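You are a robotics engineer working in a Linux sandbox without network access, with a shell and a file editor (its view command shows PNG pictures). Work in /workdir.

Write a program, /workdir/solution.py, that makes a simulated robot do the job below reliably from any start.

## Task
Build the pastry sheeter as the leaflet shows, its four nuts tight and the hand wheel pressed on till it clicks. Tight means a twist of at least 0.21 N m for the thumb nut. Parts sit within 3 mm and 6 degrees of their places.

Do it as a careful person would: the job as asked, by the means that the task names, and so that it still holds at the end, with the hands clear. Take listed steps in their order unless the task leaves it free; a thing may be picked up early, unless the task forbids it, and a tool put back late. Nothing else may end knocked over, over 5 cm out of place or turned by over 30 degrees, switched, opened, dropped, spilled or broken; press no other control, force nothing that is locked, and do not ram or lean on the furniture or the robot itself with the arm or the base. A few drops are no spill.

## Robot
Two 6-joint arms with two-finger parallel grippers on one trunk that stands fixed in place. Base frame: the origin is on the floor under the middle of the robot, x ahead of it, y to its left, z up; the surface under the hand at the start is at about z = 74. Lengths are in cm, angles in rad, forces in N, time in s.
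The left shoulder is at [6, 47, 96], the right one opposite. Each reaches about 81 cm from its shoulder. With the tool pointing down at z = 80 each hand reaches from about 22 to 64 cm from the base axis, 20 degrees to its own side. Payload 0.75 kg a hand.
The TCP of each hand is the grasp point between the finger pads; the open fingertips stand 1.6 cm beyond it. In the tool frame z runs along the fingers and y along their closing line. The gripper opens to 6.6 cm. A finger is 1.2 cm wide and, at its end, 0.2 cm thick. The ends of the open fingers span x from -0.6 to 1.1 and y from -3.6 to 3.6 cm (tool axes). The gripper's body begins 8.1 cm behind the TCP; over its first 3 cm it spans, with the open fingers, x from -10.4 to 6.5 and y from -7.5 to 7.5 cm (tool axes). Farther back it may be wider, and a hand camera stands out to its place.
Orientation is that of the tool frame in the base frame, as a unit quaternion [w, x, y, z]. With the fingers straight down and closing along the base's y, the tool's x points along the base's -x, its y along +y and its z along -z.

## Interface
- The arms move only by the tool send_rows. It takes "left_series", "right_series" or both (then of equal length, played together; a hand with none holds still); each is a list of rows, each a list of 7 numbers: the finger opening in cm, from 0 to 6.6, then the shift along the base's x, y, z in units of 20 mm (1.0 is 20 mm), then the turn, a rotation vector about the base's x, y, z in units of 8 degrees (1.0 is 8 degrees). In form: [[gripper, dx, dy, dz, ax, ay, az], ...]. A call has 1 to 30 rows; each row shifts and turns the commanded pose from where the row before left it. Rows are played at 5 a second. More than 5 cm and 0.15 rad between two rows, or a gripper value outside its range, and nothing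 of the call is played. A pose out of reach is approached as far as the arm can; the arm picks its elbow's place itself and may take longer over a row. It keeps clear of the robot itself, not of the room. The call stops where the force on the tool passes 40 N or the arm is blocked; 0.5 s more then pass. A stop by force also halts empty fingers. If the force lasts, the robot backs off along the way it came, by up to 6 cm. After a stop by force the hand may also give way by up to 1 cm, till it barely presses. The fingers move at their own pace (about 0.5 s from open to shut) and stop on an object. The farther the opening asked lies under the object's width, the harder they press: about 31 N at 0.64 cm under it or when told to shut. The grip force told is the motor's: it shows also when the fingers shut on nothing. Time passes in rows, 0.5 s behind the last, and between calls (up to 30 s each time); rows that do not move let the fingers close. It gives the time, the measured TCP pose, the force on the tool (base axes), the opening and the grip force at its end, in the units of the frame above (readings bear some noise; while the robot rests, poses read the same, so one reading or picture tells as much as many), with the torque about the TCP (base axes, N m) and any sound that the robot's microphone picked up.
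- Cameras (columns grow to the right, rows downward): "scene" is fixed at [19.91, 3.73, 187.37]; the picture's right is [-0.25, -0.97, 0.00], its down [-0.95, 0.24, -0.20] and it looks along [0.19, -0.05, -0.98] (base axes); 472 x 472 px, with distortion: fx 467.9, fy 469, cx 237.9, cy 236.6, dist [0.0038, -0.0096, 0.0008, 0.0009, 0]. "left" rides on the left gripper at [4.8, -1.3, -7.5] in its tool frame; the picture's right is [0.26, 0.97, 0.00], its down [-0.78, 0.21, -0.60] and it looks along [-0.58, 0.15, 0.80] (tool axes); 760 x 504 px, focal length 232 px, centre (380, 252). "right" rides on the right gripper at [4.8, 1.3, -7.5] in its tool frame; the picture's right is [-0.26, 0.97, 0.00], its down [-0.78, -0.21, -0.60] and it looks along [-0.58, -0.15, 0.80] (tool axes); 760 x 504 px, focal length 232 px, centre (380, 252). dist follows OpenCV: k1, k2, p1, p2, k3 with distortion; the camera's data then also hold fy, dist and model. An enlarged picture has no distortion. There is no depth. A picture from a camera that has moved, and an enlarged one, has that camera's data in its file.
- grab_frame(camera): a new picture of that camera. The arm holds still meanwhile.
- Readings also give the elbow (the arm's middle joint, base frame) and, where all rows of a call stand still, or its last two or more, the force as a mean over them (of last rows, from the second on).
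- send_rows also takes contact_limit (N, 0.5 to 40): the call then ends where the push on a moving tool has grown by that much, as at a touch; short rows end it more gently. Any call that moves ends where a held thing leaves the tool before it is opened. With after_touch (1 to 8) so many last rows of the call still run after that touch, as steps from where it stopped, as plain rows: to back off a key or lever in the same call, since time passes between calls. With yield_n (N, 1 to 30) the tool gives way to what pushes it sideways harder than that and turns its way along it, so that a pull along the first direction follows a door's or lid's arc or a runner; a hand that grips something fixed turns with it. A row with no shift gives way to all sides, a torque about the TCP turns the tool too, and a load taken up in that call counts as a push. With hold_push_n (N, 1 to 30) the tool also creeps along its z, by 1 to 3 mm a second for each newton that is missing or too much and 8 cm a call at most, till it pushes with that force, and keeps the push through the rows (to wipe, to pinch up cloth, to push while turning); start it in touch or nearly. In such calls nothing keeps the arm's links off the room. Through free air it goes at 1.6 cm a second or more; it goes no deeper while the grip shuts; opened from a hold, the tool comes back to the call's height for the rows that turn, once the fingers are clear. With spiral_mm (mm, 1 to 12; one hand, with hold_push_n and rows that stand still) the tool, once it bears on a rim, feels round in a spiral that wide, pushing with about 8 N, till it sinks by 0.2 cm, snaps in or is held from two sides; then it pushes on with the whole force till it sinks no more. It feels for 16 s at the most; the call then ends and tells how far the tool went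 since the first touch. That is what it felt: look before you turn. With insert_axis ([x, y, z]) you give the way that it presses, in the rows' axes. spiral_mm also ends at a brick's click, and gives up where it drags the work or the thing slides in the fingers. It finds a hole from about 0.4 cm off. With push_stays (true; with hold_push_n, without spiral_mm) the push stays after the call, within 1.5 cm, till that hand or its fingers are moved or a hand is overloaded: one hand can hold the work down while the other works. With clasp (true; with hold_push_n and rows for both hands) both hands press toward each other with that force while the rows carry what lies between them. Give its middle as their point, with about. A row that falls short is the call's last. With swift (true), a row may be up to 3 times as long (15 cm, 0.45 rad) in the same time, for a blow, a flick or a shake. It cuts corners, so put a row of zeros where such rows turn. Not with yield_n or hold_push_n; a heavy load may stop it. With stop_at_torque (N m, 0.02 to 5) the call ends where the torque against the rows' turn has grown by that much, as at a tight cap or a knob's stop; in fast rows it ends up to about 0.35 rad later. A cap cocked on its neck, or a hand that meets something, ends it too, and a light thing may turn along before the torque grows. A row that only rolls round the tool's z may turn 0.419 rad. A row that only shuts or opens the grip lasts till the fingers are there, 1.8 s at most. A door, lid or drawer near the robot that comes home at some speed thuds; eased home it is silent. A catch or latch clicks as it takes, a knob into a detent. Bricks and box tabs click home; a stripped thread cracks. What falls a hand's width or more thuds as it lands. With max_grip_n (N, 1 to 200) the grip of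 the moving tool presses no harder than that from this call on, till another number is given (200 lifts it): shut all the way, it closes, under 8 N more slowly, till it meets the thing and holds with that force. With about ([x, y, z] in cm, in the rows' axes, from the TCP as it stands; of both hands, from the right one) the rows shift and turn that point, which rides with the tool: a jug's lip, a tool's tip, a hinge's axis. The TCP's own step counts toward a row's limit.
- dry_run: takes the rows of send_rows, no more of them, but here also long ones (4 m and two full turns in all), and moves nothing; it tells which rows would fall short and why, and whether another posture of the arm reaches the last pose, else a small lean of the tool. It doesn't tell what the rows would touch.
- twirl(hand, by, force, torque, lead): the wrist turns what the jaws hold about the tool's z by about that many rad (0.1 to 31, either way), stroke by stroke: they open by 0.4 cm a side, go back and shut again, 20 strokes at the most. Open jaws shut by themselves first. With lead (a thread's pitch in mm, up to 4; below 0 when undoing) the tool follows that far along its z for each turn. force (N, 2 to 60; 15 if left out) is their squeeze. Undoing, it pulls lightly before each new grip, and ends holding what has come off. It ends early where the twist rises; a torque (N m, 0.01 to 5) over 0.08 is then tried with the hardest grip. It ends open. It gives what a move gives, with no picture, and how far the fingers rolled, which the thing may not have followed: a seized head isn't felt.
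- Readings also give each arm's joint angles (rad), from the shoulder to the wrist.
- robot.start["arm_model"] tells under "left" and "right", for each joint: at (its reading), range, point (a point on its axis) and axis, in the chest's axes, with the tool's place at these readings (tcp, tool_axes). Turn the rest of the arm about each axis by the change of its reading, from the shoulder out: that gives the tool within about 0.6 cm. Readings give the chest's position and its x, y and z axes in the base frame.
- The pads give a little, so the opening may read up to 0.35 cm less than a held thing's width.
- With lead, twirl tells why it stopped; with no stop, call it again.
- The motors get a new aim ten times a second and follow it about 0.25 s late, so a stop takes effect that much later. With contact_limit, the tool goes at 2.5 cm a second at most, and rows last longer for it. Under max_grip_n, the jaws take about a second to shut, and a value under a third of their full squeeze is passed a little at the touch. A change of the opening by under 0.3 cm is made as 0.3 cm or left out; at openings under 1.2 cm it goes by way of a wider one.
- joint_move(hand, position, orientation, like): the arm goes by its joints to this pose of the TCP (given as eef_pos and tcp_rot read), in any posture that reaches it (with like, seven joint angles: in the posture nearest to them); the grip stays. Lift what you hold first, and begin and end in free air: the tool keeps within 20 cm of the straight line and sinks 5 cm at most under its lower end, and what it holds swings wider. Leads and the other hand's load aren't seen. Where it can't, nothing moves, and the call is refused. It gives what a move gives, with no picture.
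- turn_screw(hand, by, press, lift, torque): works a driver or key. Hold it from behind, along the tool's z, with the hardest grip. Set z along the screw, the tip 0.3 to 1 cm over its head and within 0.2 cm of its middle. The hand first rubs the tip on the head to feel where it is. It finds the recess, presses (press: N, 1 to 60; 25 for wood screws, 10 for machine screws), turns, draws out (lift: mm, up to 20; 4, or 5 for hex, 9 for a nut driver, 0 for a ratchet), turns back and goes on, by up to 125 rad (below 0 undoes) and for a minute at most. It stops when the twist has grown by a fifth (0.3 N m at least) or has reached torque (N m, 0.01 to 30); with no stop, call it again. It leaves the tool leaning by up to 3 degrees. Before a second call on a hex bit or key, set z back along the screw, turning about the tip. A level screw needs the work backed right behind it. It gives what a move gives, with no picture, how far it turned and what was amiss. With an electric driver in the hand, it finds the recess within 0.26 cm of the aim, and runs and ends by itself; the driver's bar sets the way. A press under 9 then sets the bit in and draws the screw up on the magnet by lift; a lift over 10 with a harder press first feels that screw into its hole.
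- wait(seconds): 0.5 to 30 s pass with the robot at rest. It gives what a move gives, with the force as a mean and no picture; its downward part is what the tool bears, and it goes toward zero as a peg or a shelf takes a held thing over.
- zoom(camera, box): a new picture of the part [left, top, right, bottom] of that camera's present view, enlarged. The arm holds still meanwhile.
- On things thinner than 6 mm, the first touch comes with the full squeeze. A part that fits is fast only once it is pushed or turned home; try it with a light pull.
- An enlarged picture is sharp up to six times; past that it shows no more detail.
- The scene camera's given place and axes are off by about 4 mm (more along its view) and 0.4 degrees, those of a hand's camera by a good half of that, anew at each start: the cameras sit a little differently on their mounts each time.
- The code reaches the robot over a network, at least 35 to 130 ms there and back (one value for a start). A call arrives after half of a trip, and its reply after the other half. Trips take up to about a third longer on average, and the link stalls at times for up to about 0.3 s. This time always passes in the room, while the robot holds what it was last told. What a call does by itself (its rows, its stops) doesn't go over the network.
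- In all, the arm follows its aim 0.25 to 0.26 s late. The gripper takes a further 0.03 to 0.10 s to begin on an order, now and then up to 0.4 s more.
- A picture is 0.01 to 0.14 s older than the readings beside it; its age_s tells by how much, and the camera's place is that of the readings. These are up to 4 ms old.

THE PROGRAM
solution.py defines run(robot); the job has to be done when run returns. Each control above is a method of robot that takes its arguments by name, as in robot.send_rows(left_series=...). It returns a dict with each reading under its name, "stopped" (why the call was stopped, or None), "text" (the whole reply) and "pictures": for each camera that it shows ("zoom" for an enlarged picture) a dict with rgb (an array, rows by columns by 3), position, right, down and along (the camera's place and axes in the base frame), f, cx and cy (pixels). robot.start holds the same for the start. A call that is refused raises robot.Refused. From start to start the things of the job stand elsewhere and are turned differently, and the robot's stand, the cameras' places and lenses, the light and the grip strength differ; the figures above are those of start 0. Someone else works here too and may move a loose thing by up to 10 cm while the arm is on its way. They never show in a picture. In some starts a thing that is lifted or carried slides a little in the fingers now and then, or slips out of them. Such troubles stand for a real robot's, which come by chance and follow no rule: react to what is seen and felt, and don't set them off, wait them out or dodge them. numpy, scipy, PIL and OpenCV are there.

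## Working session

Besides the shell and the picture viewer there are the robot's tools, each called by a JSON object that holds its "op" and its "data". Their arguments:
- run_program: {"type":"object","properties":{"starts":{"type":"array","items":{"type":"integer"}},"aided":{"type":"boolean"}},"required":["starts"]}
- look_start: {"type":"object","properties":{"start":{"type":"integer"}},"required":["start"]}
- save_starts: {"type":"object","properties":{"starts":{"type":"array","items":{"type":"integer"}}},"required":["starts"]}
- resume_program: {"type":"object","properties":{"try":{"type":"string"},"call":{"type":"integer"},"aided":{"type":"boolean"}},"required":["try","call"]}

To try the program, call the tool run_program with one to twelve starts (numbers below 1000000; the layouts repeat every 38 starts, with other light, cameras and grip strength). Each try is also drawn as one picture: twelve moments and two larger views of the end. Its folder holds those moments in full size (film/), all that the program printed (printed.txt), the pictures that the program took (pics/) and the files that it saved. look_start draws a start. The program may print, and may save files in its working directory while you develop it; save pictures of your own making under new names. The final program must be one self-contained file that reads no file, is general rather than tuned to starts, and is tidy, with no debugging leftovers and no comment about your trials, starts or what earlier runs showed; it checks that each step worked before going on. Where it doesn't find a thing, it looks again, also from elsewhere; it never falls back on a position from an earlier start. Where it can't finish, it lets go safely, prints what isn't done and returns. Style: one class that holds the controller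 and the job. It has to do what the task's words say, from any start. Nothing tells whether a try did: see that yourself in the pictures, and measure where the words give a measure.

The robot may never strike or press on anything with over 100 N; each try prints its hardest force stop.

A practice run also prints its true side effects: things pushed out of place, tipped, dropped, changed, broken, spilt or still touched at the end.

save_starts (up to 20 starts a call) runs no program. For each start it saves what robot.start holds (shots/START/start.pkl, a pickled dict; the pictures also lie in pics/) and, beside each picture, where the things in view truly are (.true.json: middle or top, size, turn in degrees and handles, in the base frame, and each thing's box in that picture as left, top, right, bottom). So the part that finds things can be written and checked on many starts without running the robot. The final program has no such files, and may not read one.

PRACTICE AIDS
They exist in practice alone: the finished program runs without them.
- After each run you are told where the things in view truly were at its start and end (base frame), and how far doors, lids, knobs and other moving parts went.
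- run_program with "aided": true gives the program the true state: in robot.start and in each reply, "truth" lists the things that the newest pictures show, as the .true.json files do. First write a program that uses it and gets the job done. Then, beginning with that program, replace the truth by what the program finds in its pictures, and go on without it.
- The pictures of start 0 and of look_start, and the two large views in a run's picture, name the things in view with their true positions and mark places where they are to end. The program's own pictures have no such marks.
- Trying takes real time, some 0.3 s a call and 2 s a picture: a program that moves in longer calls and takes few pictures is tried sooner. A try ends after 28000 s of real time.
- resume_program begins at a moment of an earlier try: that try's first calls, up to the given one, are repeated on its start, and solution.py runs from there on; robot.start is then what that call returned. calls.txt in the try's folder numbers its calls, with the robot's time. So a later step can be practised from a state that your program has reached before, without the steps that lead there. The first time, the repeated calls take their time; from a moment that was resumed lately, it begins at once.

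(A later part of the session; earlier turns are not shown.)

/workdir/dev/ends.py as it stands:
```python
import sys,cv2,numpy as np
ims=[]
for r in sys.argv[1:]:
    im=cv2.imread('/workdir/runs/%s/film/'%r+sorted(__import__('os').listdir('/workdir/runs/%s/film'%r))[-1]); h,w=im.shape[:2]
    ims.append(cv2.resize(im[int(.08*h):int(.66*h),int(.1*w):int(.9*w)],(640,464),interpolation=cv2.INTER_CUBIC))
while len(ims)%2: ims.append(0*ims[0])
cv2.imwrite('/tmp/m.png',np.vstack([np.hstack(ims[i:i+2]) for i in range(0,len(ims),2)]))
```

{"op": "run_program", "data": {"starts": [58337,363066,682261,689181,869825,829744]}}

```text
start 58337: the program ran to its end; ended at 2081 s after 1274 calls; force stops 2, the hardest at 40 N; side effects: none; picture: runs/068_start58337/film.png
truly, at the start (base frame, cm): sheeter base middle [49.1, 2.0, 81.1], turned 87.0 degrees; black bearing block middle [31.6, -18.4, 76.1], turned -96.0 degrees; black bearing block middle [35.2, -25.5, 76.1], turned -70.0 degrees; red bearing block middle [45.8, -13.1, 76.2], turned -101.0 degrees; red bearing block middle [34.9, -32.6, 76.2], turned -79.0 degrees; white bearing block middle [33.1, -37.5, 75.2], turned -91.0 degrees; white bearing block middle [38.8, -43.7, 75.2], turned -85.0 degrees; long-axle roller middle [32.6, 24.6, 77.0], turned -172.0 degrees; short-axle roller middle [39.9, 27.2, 77.0], turned -172.0 degrees; steel dough bed middle [52.0, 22.7, 75.4], turned -82.0 degrees; yellow dough guide middle [55.5, -14.9, 74.9], turned 160.0 degrees; steel dough bed middle [60.9, 24.0, 75.4], turned -82.0 degrees; yellow dough guide middle [54.2, -26.9, 74.9], turned -148.0 degrees; bridge plate middle [45.5, -30.0, 75.5], turned -90.0 degrees; thumb nut middle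 [29.5, 0.8, 74.7], turned 96.0 degrees; thumb nut middle [34.7, 5.4, 74.7], turned 52.0 degrees
truly, at the end (base frame, cm): sheeter base middle [49.1, 1.9, 81.1], turned 87.0 degrees; black bearing block middle [49.6, 10.8, 77.5], turned -93.0 degrees; black bearing block middle [48.6, -6.9, 77.5], turned 87.0 degrees; red bearing block middle [48.6, -6.9, 81.8], turned -93.0 degrees; red bearing block middle [49.6, 10.8, 81.8], turned 87.0 degrees; white bearing block middle [48.7, -6.8, 85.2], turned 87.0 degrees; white bearing block middle [49.6, 10.7, 85.2], turned -93.0 degrees; long-axle roller middle [49.2, 3.2, 79.6], turned -3.0 degrees; short-axle roller middle [49.2, 2.0, 83.9], turned 177.0 degrees; steel dough bed middle [43.7, 2.3, 81.2], turned -93.0 degrees; yellow dough guide middle [54.2, -4.4, 82.4], turned 87.0 degrees; steel dough bed middle [54.6, 1.6, 81.2], turned -93.0 degrees; yellow dough guide middle [55.0, 7.6, 82.4], turned 88.0 degrees; bridge plate middle [49.0, 1.9, 87.9], turned -93.0 degrees; thumb nut middle [46.8, 10.9, 87.7], turned -128.0 degrees; thumb nut middle [52.4, 10.6, 87.7], turned 2.0 degrees
The sheeter is built.

start 363066: the program ran to its end; ended at 2052 s after 1291 calls; force stops 0; side effects: none; picture: runs/068_start363066/film.png
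truly, at the start (base frame, cm): sheeter base middle [41.5, 3.1, 81.1], turned -87.0 degrees; black bearing block middle [26.4, -12.0, 76.1], turned -66.0 degrees; black bearing block middle [28.5, -17.5, 76.1], turned -90.0 degrees; red bearing block middle [26.7, -22.4, 76.2], turned -79.0 degrees; red bearing block middle [28.5, -27.5, 76.2], turned -90.0 degrees; white bearing block middle [28.4, -32.6, 75.2], turned -93.0 degrees; white bearing block middle [29.5, -37.1, 75.2], turned -93.0 degrees; long-axle roller middle [27.3, 32.3, 77.0], turned -176.0 degrees; short-axle roller middle [34.7, 34.3, 77.0], turned -176.0 degrees; steel dough bed middle [44.9, 33.5, 75.4], turned -92.0 degrees; yellow dough guide middle [49.2, -15.2, 74.9], turned 15.0 degrees; steel dough bed middle [53.9, 33.3, 75.4], turned -92.0 degrees; yellow dough guide middle [53.2, -12.9, 74.9], turned -177.0 degrees; bridge plate middle [40.7, -21.7, 75.5], turned -92.0 degrees; thumb nut middle [28.0, 11.9, 74.7], turned 152.0 degrees; thumb nut middle [52.7, 18.0, 74.7], turned -82.0 degrees
truly, at the end (base frame, cm): sheeter base middle [41.5, 3.2, 81.1], turned -87.0 degrees; black bearing block middle [41.8, -5.6, 77.5], turned 93.0 degrees; black bearing block middle [41.0, 12.0, 77.5], turned -87.0 degrees; red bearing block middle [41.0, 12.0, 81.8], turned -87.0 degrees; red bearing block middle [41.9, -5.6, 81.8], turned 93.0 degrees; white bearing block middle [41.9, -5.6, 85.2], turned 93.0 degrees; white bearing block middle [41.0, 12.0, 85.2], turned -87.0 degrees; long-axle roller middle [41.5, 1.9, 79.6], turned -177.0 degrees; short-axle roller middle [41.5, 3.1, 83.9], turned 3.0 degrees; steel dough bed middle [36.1, 2.9, 81.2], turned 93.0 degrees; yellow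 dough guide middle [36.4, -3.1, 82.4], turned -87.0 degrees; steel dough bed middle [47.0, 3.5, 81.2], turned 93.0 degrees; yellow dough guide middle [35.6, 8.8, 82.4], turned -87.0 degrees; bridge plate middle [41.5, 3.1, 87.9], turned -88.0 degrees; thumb nut middle [43.9, 12.1, 87.7], turned 51.0 degrees; thumb nut middle [39.1, -5.7, 87.7], turned -69.0 degrees
Trouble: stopped in row 4 (right hand): the held thing left the tool; the commanded pose is now the measured one
Trouble: stopped in row 5 (left hand): the held thing left the tool; the commanded pose is now the measured one
Trouble: the hand wheel has missed the axle
Trouble: the hand wheel has missed the axle
Trouble: the hand wheel has missed the axle
Trouble: the hand wheel has missed the axle
Trouble: the hand wheel has missed the axle
The sheeter is built.

start 682261: the program ran to its end; ended at 1339 s after 622 calls; force stops 0; side effects: none; picture: runs/068_start682261/film.png
truly, at the start (base frame, cm): sheeter base middle [51.5, -15.0, 81.1], turned -3.0 degrees; black bearing block middle [31.7, -27.0, 76.1], turned -110.0 degrees; black bearing block middle [33.2, -36.9, 76.1], turned -113.0 degrees; red bearing block middle [65.3, -37.5, 76.2], turned -170.0 degrees; red bearing block middle [30.9, -14.4, 76.2], turned 78.0 degrees; white bearing block middle [33.4, -48.2, 75.2], turned -85.0 degrees; white bearing block middle [33.2, -53.5, 75.2], turned -80.0 degrees; long-axle roller middle [30.4, 16.2, 77.0], turned 180.0 degrees; short-axle roller middle [38.1, 17.7, 77.0], turned 180.0 degrees; steel dough bed middle [49.6, 11.1, 75.4], turned -53.0 degrees; yellow dough guide middle [61.0, -28.1, 74.9], turned -112.0 degrees; steel dough bed middle [56.8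, 16.5, 75.4], turned -53.0 degrees; yellow dough guide middle [59.7, -38.6, 74.9], turned 174.0 degrees; bridge plate middle [44.1, -39.2, 75.5], turned -88.0 degrees; thumb nut middle [38.1, 1.1, 74.7], turned 142.0 degrees; thumb nut middle [36.7, -7.9, 74.7], turned 84.0 degrees
truly, at the end (base frame, cm): sheeter base middle [51.5, -15.0, 81.1], turned -3.0 degrees; black bearing block middle [31.7, -27.0, 76.1], turned -110.0 degrees; black bearing block middle [33.2, -36.9, 76.1], turned -113.0 degrees; red bearing block middle [65.3, -37.5, 76.2], turned -170.0 degrees; red bearing block middle [30.9, -14.5, 76.2], turned 76.0 degrees; white bearing block middle [33.4, -48.2, 75.2], turned -85.0 degrees; white bearing block middle [33.2, -53.5, 75.2], turned -80.0 degrees; long-axle roller middle [30.4, 16.2, 77.0], turned 180.0 degrees; short-axle roller middle [38.1, 17.7, 77.0], turned 180.0 degrees; steel dough bed middle [51.9, -9.5, 81.2], turned 177.0 degrees; yellow dough guide middle [61.0, -28.1, 74.9], turned -112.0 degrees; steel dough bed middle [33.1, -5.3, 75.3], turned -60.0 degrees; yellow dough guide middle [59.7, -38.6, 74.9], turned 174.0 degrees; bridge plate middle [44.1, -39.2, 75.5], turned -88.0 degrees; thumb nut middle [38.1, 1.1, 74.7], turned 142.0 degrees; thumb nut middle [36.5, -8.0, 74.8], turned 89.0 degrees
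Trouble: stopped in row 9 (left hand): the held thing left the tool; the commanded pose is now the measured one
Trouble: the dough bed is not where it was
Trouble: the dough bed is not where it was
Trouble: the dough bed is not where it was
Trouble: the dough bed is not where it was
Trouble: the dough bed is not where it was
Trouble: the dough bed is out of reach
Trouble: the dough bed is not where it was
Trouble: the dough bed is out of reach
Trouble: the dough bed does not get to its place
Giving up: the dough bed does not get to its place.  Not done: dough bed, dough guide, dough guide, black block, black block, long-axle roller, red block, red block, short-axle roller, white block, white block, bridge plate, thumb nut, thumb nut, thumb nut, thumb nut, hand wheel

start 689181: the program ran to its end; ended at 1962 s after 1195 calls; force stops 0; side effects: none; picture: runs/068_start689181/film.png
truly, at the start (base frame, cm): sheeter base middle [42.6, -8.3, 81.1], turned -87.0 degrees; black bearing block middle [25.5, -20.9, 76.1], turned -25.0 degrees; black bearing block middle [38.8, -25.7, 76.1], turned -92.0 degrees; red bearing block middle [28.7, -31.8, 76.2], turned -81.0 degrees; red bearing block middle [28.1, -36.2, 76.2], turned -92.0 degrees; white bearing block middle [27.4, -41.9, 75.2], turned -103.0 degrees; white bearing block middle [28.6, -48.7, 75.2], turned -92.0 degrees; long-axle roller middle [26.5, 19.3, 77.0], turned -170.0 degrees; short-axle roller middle [33.7, 22.1, 77.0], turned -170.0 degrees; steel dough bed middle [44.4, 18.3, 75.4], turned -78.0 degrees; yellow dough guide middle [47.3, -24.6, 74.9], turned -172.0 degrees; steel dough bed middle [53.2, 20.2, 75.4], turned -78.0 degrees; yellow dough guide middle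 [54.3, -24.2, 74.9], turned -175.0 degrees; bridge plate middle [39.3, -39.7, 75.5], turned -94.0 degrees; thumb nut middle [24.9, -7.4, 74.7], turned 93.0 degrees; thumb nut middle [57.6, -7.8, 74.7], turned 148.0 degrees
truly, at the end (base frame, cm): sheeter base middle [42.6, -8.3, 81.1], turned -87.0 degrees; black bearing block middle [42.2, 0.4, 77.5], turned 93.0 degrees; black bearing block middle [43.1, -17.1, 77.5], turned 93.0 degrees; red bearing block middle [43.1, -17.2, 81.8], turned 93.0 degrees; red bearing block middle [42.1, 0.4, 81.8], turned 93.0 degrees; white bearing block middle [42.1, 0.4, 85.2], turned 93.0 degrees; white bearing block middle [43.1, -17.2, 85.2], turned 93.0 degrees; long-axle roller middle [42.7, -9.7, 79.6], turned 3.0 degrees; short-axle roller middle [42.6, -8.3, 83.9], turned 3.0 degrees; steel dough bed middle [37.1, -8.6, 81.2], turned -87.0 degrees; yellow dough guide middle [36.8, -2.6, 82.4], turned 92.0 degrees; steel dough bed middle [48.1, -8.1, 81.2], turned -87.0 degrees; yellow dough guide middle [37.4, -14.6, 82.4], turned 93.0 degrees; bridge plate middle [42.6, -8.4, 87.9], turned 93.0 degrees; thumb nut middle [40.3, -17.3, 87.7], turned -78.0 degrees; thumb nut middle [39.4, 0.3, 87.7], turned -84.0 degrees
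The sheeter is built.

start 869825: the program ran to its end; ended at 1922 s after 1150 calls; force stops 0; side effects: none; picture: runs/068_start869825/film.png
truly, at the start (base frame, cm): sheeter base middle [42.0, -17.5, 81.1], turned -90.0 degrees; black bearing block middle [56.6, -29.9, 76.1], turned -155.0 degrees; black bearing block middle [27.0, -42.1, 76.1], turned -73.0 degrees; red bearing block middle [37.2, -31.5, 76.2], turned -89.0 degrees; red bearing block middle [25.0, -30.5, 76.2], turned 132.0 degrees; white bearing block middle [31.4, -50.4, 75.2], turned 179.0 degrees; white bearing block middle [27.8, -58.7, 75.2], turned -93.0 degrees; long-axle roller middle [26.6, 11.1, 77.0], turned 177.0 degrees; short-axle roller middle [34.3, 12.2, 77.0], turned 177.0 degrees; steel dough bed middle [45.6, 10.6, 75.4], turned -80.0 degrees; yellow dough guide middle [57.6, -38.3, 74.9], turned 85.0 degrees; steel dough bed middle [54.5, 12.1, 75.4], turned -80.0 degrees; yellow dough guide middle [64.4, -45.0, 74.9], turned 27.0 degrees; bridge plate middle [40.5, -45.0, 75.5], turned -90.0 degrees; thumb nut middle [29.6, -5.0, 74.7], turned 128.0 degrees; thumb nut middle [50.7, -1.1, 74.7], turned 69.0 degrees
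truly, at the end (base frame, cm): sheeter base middle [42.0, -17.5, 81.1], turned -90.0 degrees; black bearing block middle [42.0, -26.3, 77.5], turned 90.0 degrees; black bearing block middle [42.0, -8.7, 77.5], turned 90.0 degrees; red bearing block middle [42.1, -8.7, 81.8], turned 90.0 degrees; red bearing block middle [42.0, -26.3, 81.8], turned -90.0 degrees; white bearing block middle [42.0, -26.3, 85.2], turned 90.0 degrees; long-axle roller middle [42.0, -18.8, 79.6], turned 180.0 degrees; short-axle roller middle [42.1, -17.5, 83.9], turned 180.0 degrees; steel dough bed middle [47.5, -17.6, 81.2], turned -90.0 degrees; yellow dough guide middle [36.5, -23.5, 82.4], turned 90.0 degrees; steel dough bed middle [36.5, -17.5, 81.2], turned 90.0 degrees; yellow dough guide middle [36.6, -11.5, 82.4], turned 90.0 degrees; bridge plate middle [41.9, -17.5, 87.9], turned 90.0 degrees; thumb nut middle [44.8, -26.3, 87.7], turned -18.0 degrees; thumb nut middle [39.2, -8.7, 87.7], turned 35.0 degrees; thumb nut middle [44.8, -8.7, 87.7], turned 173.0 degrees
Trouble: stopped in row 4 (left hand): the held thing left the tool; the commanded pose is now the measured one
Trouble: stopped in row 4 (right hand): the held thing left the tool; the commanded pose is now the measured one
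The sheeter is built.

start 829744: the program ran to its end; ended at 2122 s after 1242 calls; force stops 0; side effects: none; picture: runs/068_start829744/film.png
truly, at the start (base frame, cm): sheeter base middle [41.5, 3.1, 81.1], turned -87.0 degrees; black bearing block middle [26.4, -12.0, 76.1], turned -66.0 degrees; black bearing block middle [28.5, -17.5, 76.1], turned -90.0 degrees; red bearing block middle [26.7, -22.4, 76.2], turned -79.0 degrees; red bearing block middle [28.5, -27.5, 76.2], turned -90.0 degrees; white bearing block middle [28.4, -32.6, 75.2], turned -93.0 degrees; white bearing block middle [29.5, -37.1, 75.2], turned -93.0 degrees; long-axle roller middle [27.3, 32.3, 77.0], turned -176.0 degrees; short-axle roller middle [34.7, 34.3, 77.0], turned -176.0 degrees; steel dough bed middle [44.9, 33.5, 75.4], turned -92.0 degrees; yellow dough guide middle [49.2, -15.2, 74.9], turned 15.0 degrees; steel dough bed middle [53.9, 33.3, 75.4], turned -92.0 degrees; yellow dough guide middle [53.2, -12.9, 74.9], turned -177.0 degrees; bridge plate middle [40.7, -21.7, 75.5], turned -92.0 degrees; thumb nut middle [28.0, 11.9, 74.7], turned 152.0 degrees; thumb nut middle [52.7, 18.0, 74.7], turned -82.0 degrees
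truly, at the end (base frame, cm): sheeter base middle [41.5, 3.2, 81.1], turned -87.0 degrees; black bearing block middle [41.9, -5.6, 77.5], turned 93.0 degrees; black bearing block middle [41.0, 12.0, 77.5], turned -87.0 degrees; red bearing block middle [41.9, -5.6, 81.8], turned 93.0 degrees; red bearing block middle [41.0, 11.9, 81.8], turned 93.0 degrees; white bearing block middle [41.9, -5.6, 85.2], turned 92.0 degrees; long-axle roller middle [41.5, 1.7, 79.6], turned -177.0 degrees; short-axle roller middle [41.4, 3.2, 83.9], turned 3.0 degrees; steel dough bed middle [47.0, 3.5, 81.2], turned 93.0 degrees; yellow dough guide middle [36.3, -3.1, 82.4], turned -87.0 degrees; steel dough bed middle [35.9, 2.9, 81.2], turned 93.0 degrees; yellow dough guide middle [35.6, 8.8, 82.4], turned -87.0 degrees; bridge plate middle [41.4, 3.1, 87.9], turned -87.0 degrees; thumb nut middle [43.9, 12.1, 87.7], turned 158.0 degrees; thumb nut middle [39.1, -5.7, 87.7], turned -79.0 degrees; thumb nut middle [38.3, 11.8, 87.7], turned -108.0 degrees
Trouble: the thumb nut is not where it was
Trouble: the left arm fell short
The sheeter is built.
```

```bash
cd /workdir && md5sum solution.py dev/final_v3.py && python dev/ends.py 068_start58337 068_start363066 068_start682261 068_start689181 068_start869825 068_start829744 && ls -la /tmp/m.png
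```

```text
5b5b23d8e0ccbb9c6c94f1e1cc45bd86  solution.py
5b5b23d8e0ccbb9c6c94f1e1cc45bd86  dev/final_v3.py
-rw-r--r-- 1 agent agent 1863070 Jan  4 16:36 /tmp/m.png
```

View /tmp/m.png

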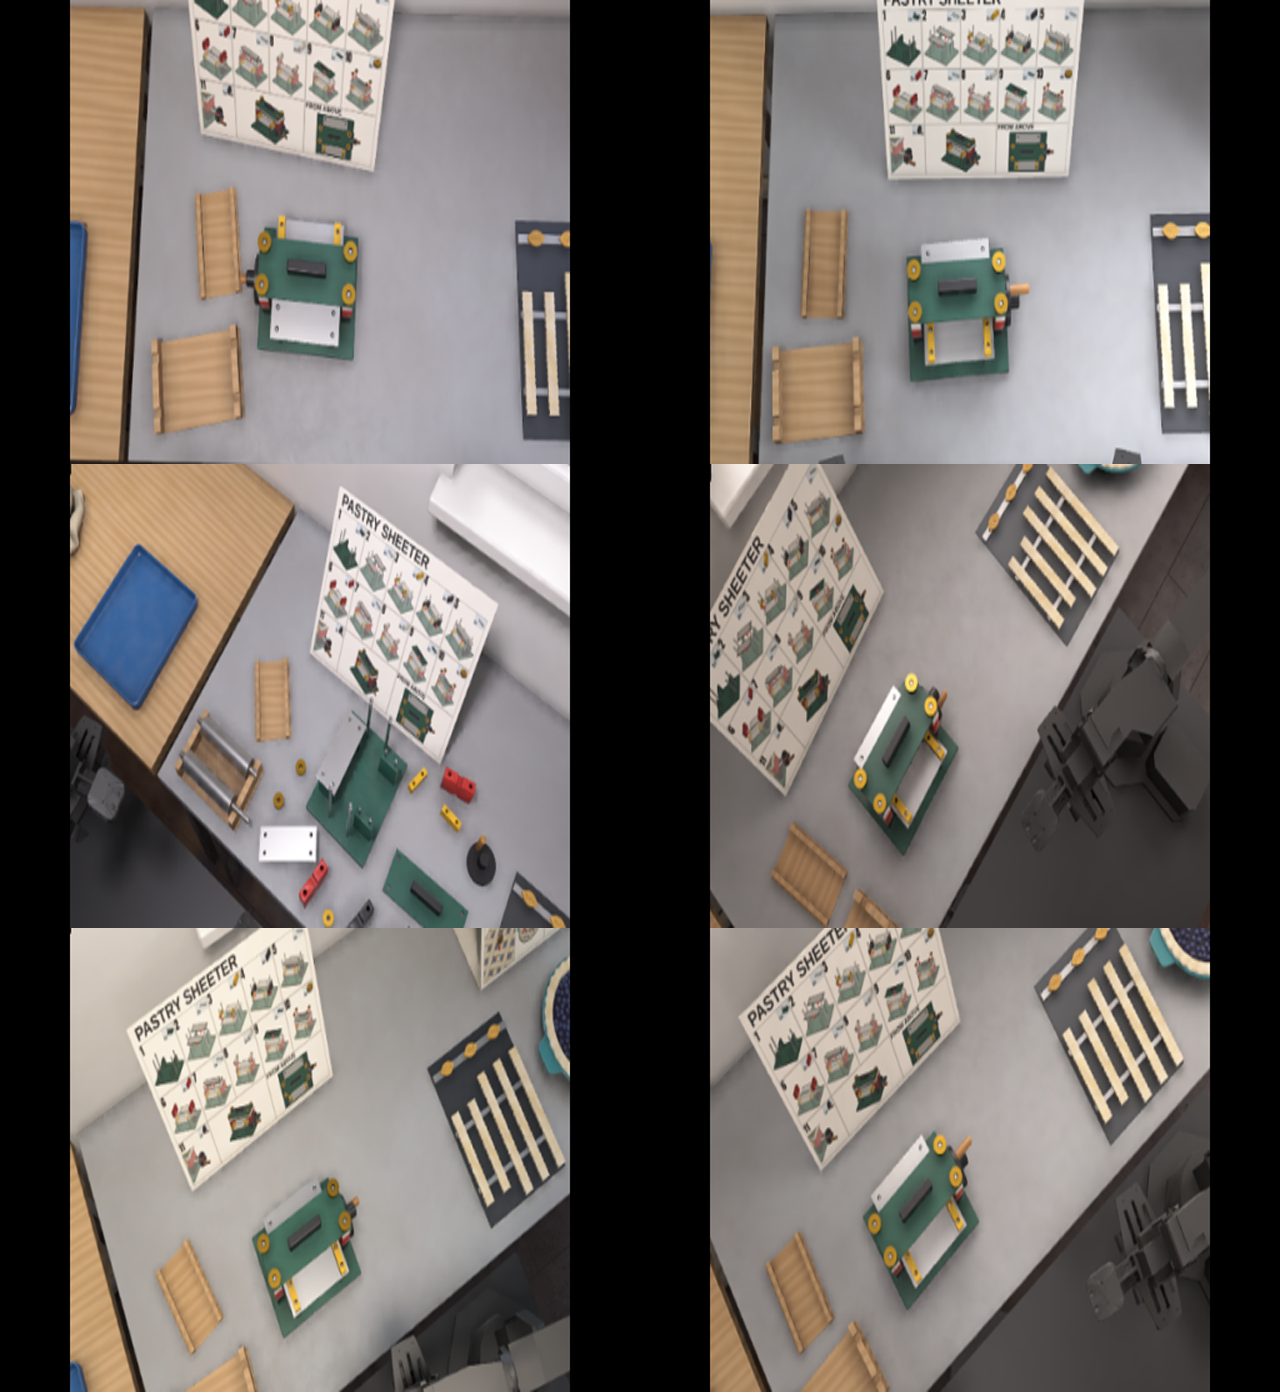

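```bash
cd /workdir && d=$(ls -d */068_start682261 2>/dev/null | head -1); echo $d; ls $d; cat $d/printed.txt | tail -30; grep -n "open(\|np.save\|imwrite\|pickle" solution.py | head; python -m py_compile solution.py && echo compiled
```

```text
runs/068_start682261
calls.txt
film
film.png
pics
printed.txt
solution.py
Trouble: stopped in row 9 (left hand): the held thing left the tool; the commanded pose is now the measured one
Trouble: the dough bed is not where it was
Trouble: the dough bed is not where it was
Trouble: the dough bed is not where it was
Trouble: the dough bed is not where it was
Trouble: the dough bed is not where it was
Trouble: the dough bed is out of reach
Trouble: the dough bed is not where it was
Trouble: the dough bed is out of reach
Trouble: the dough bed does not get to its place
Giving up: the dough bed does not get to its place.  Not done: dough bed, dough guide, dough guide, black block, black block, long-axle roller, red block, red block, short-axle roller, white block, white block, bridge plate, thumb nut, thumb nut, thumb nut, thumb nut, hand wheel
compiled
```

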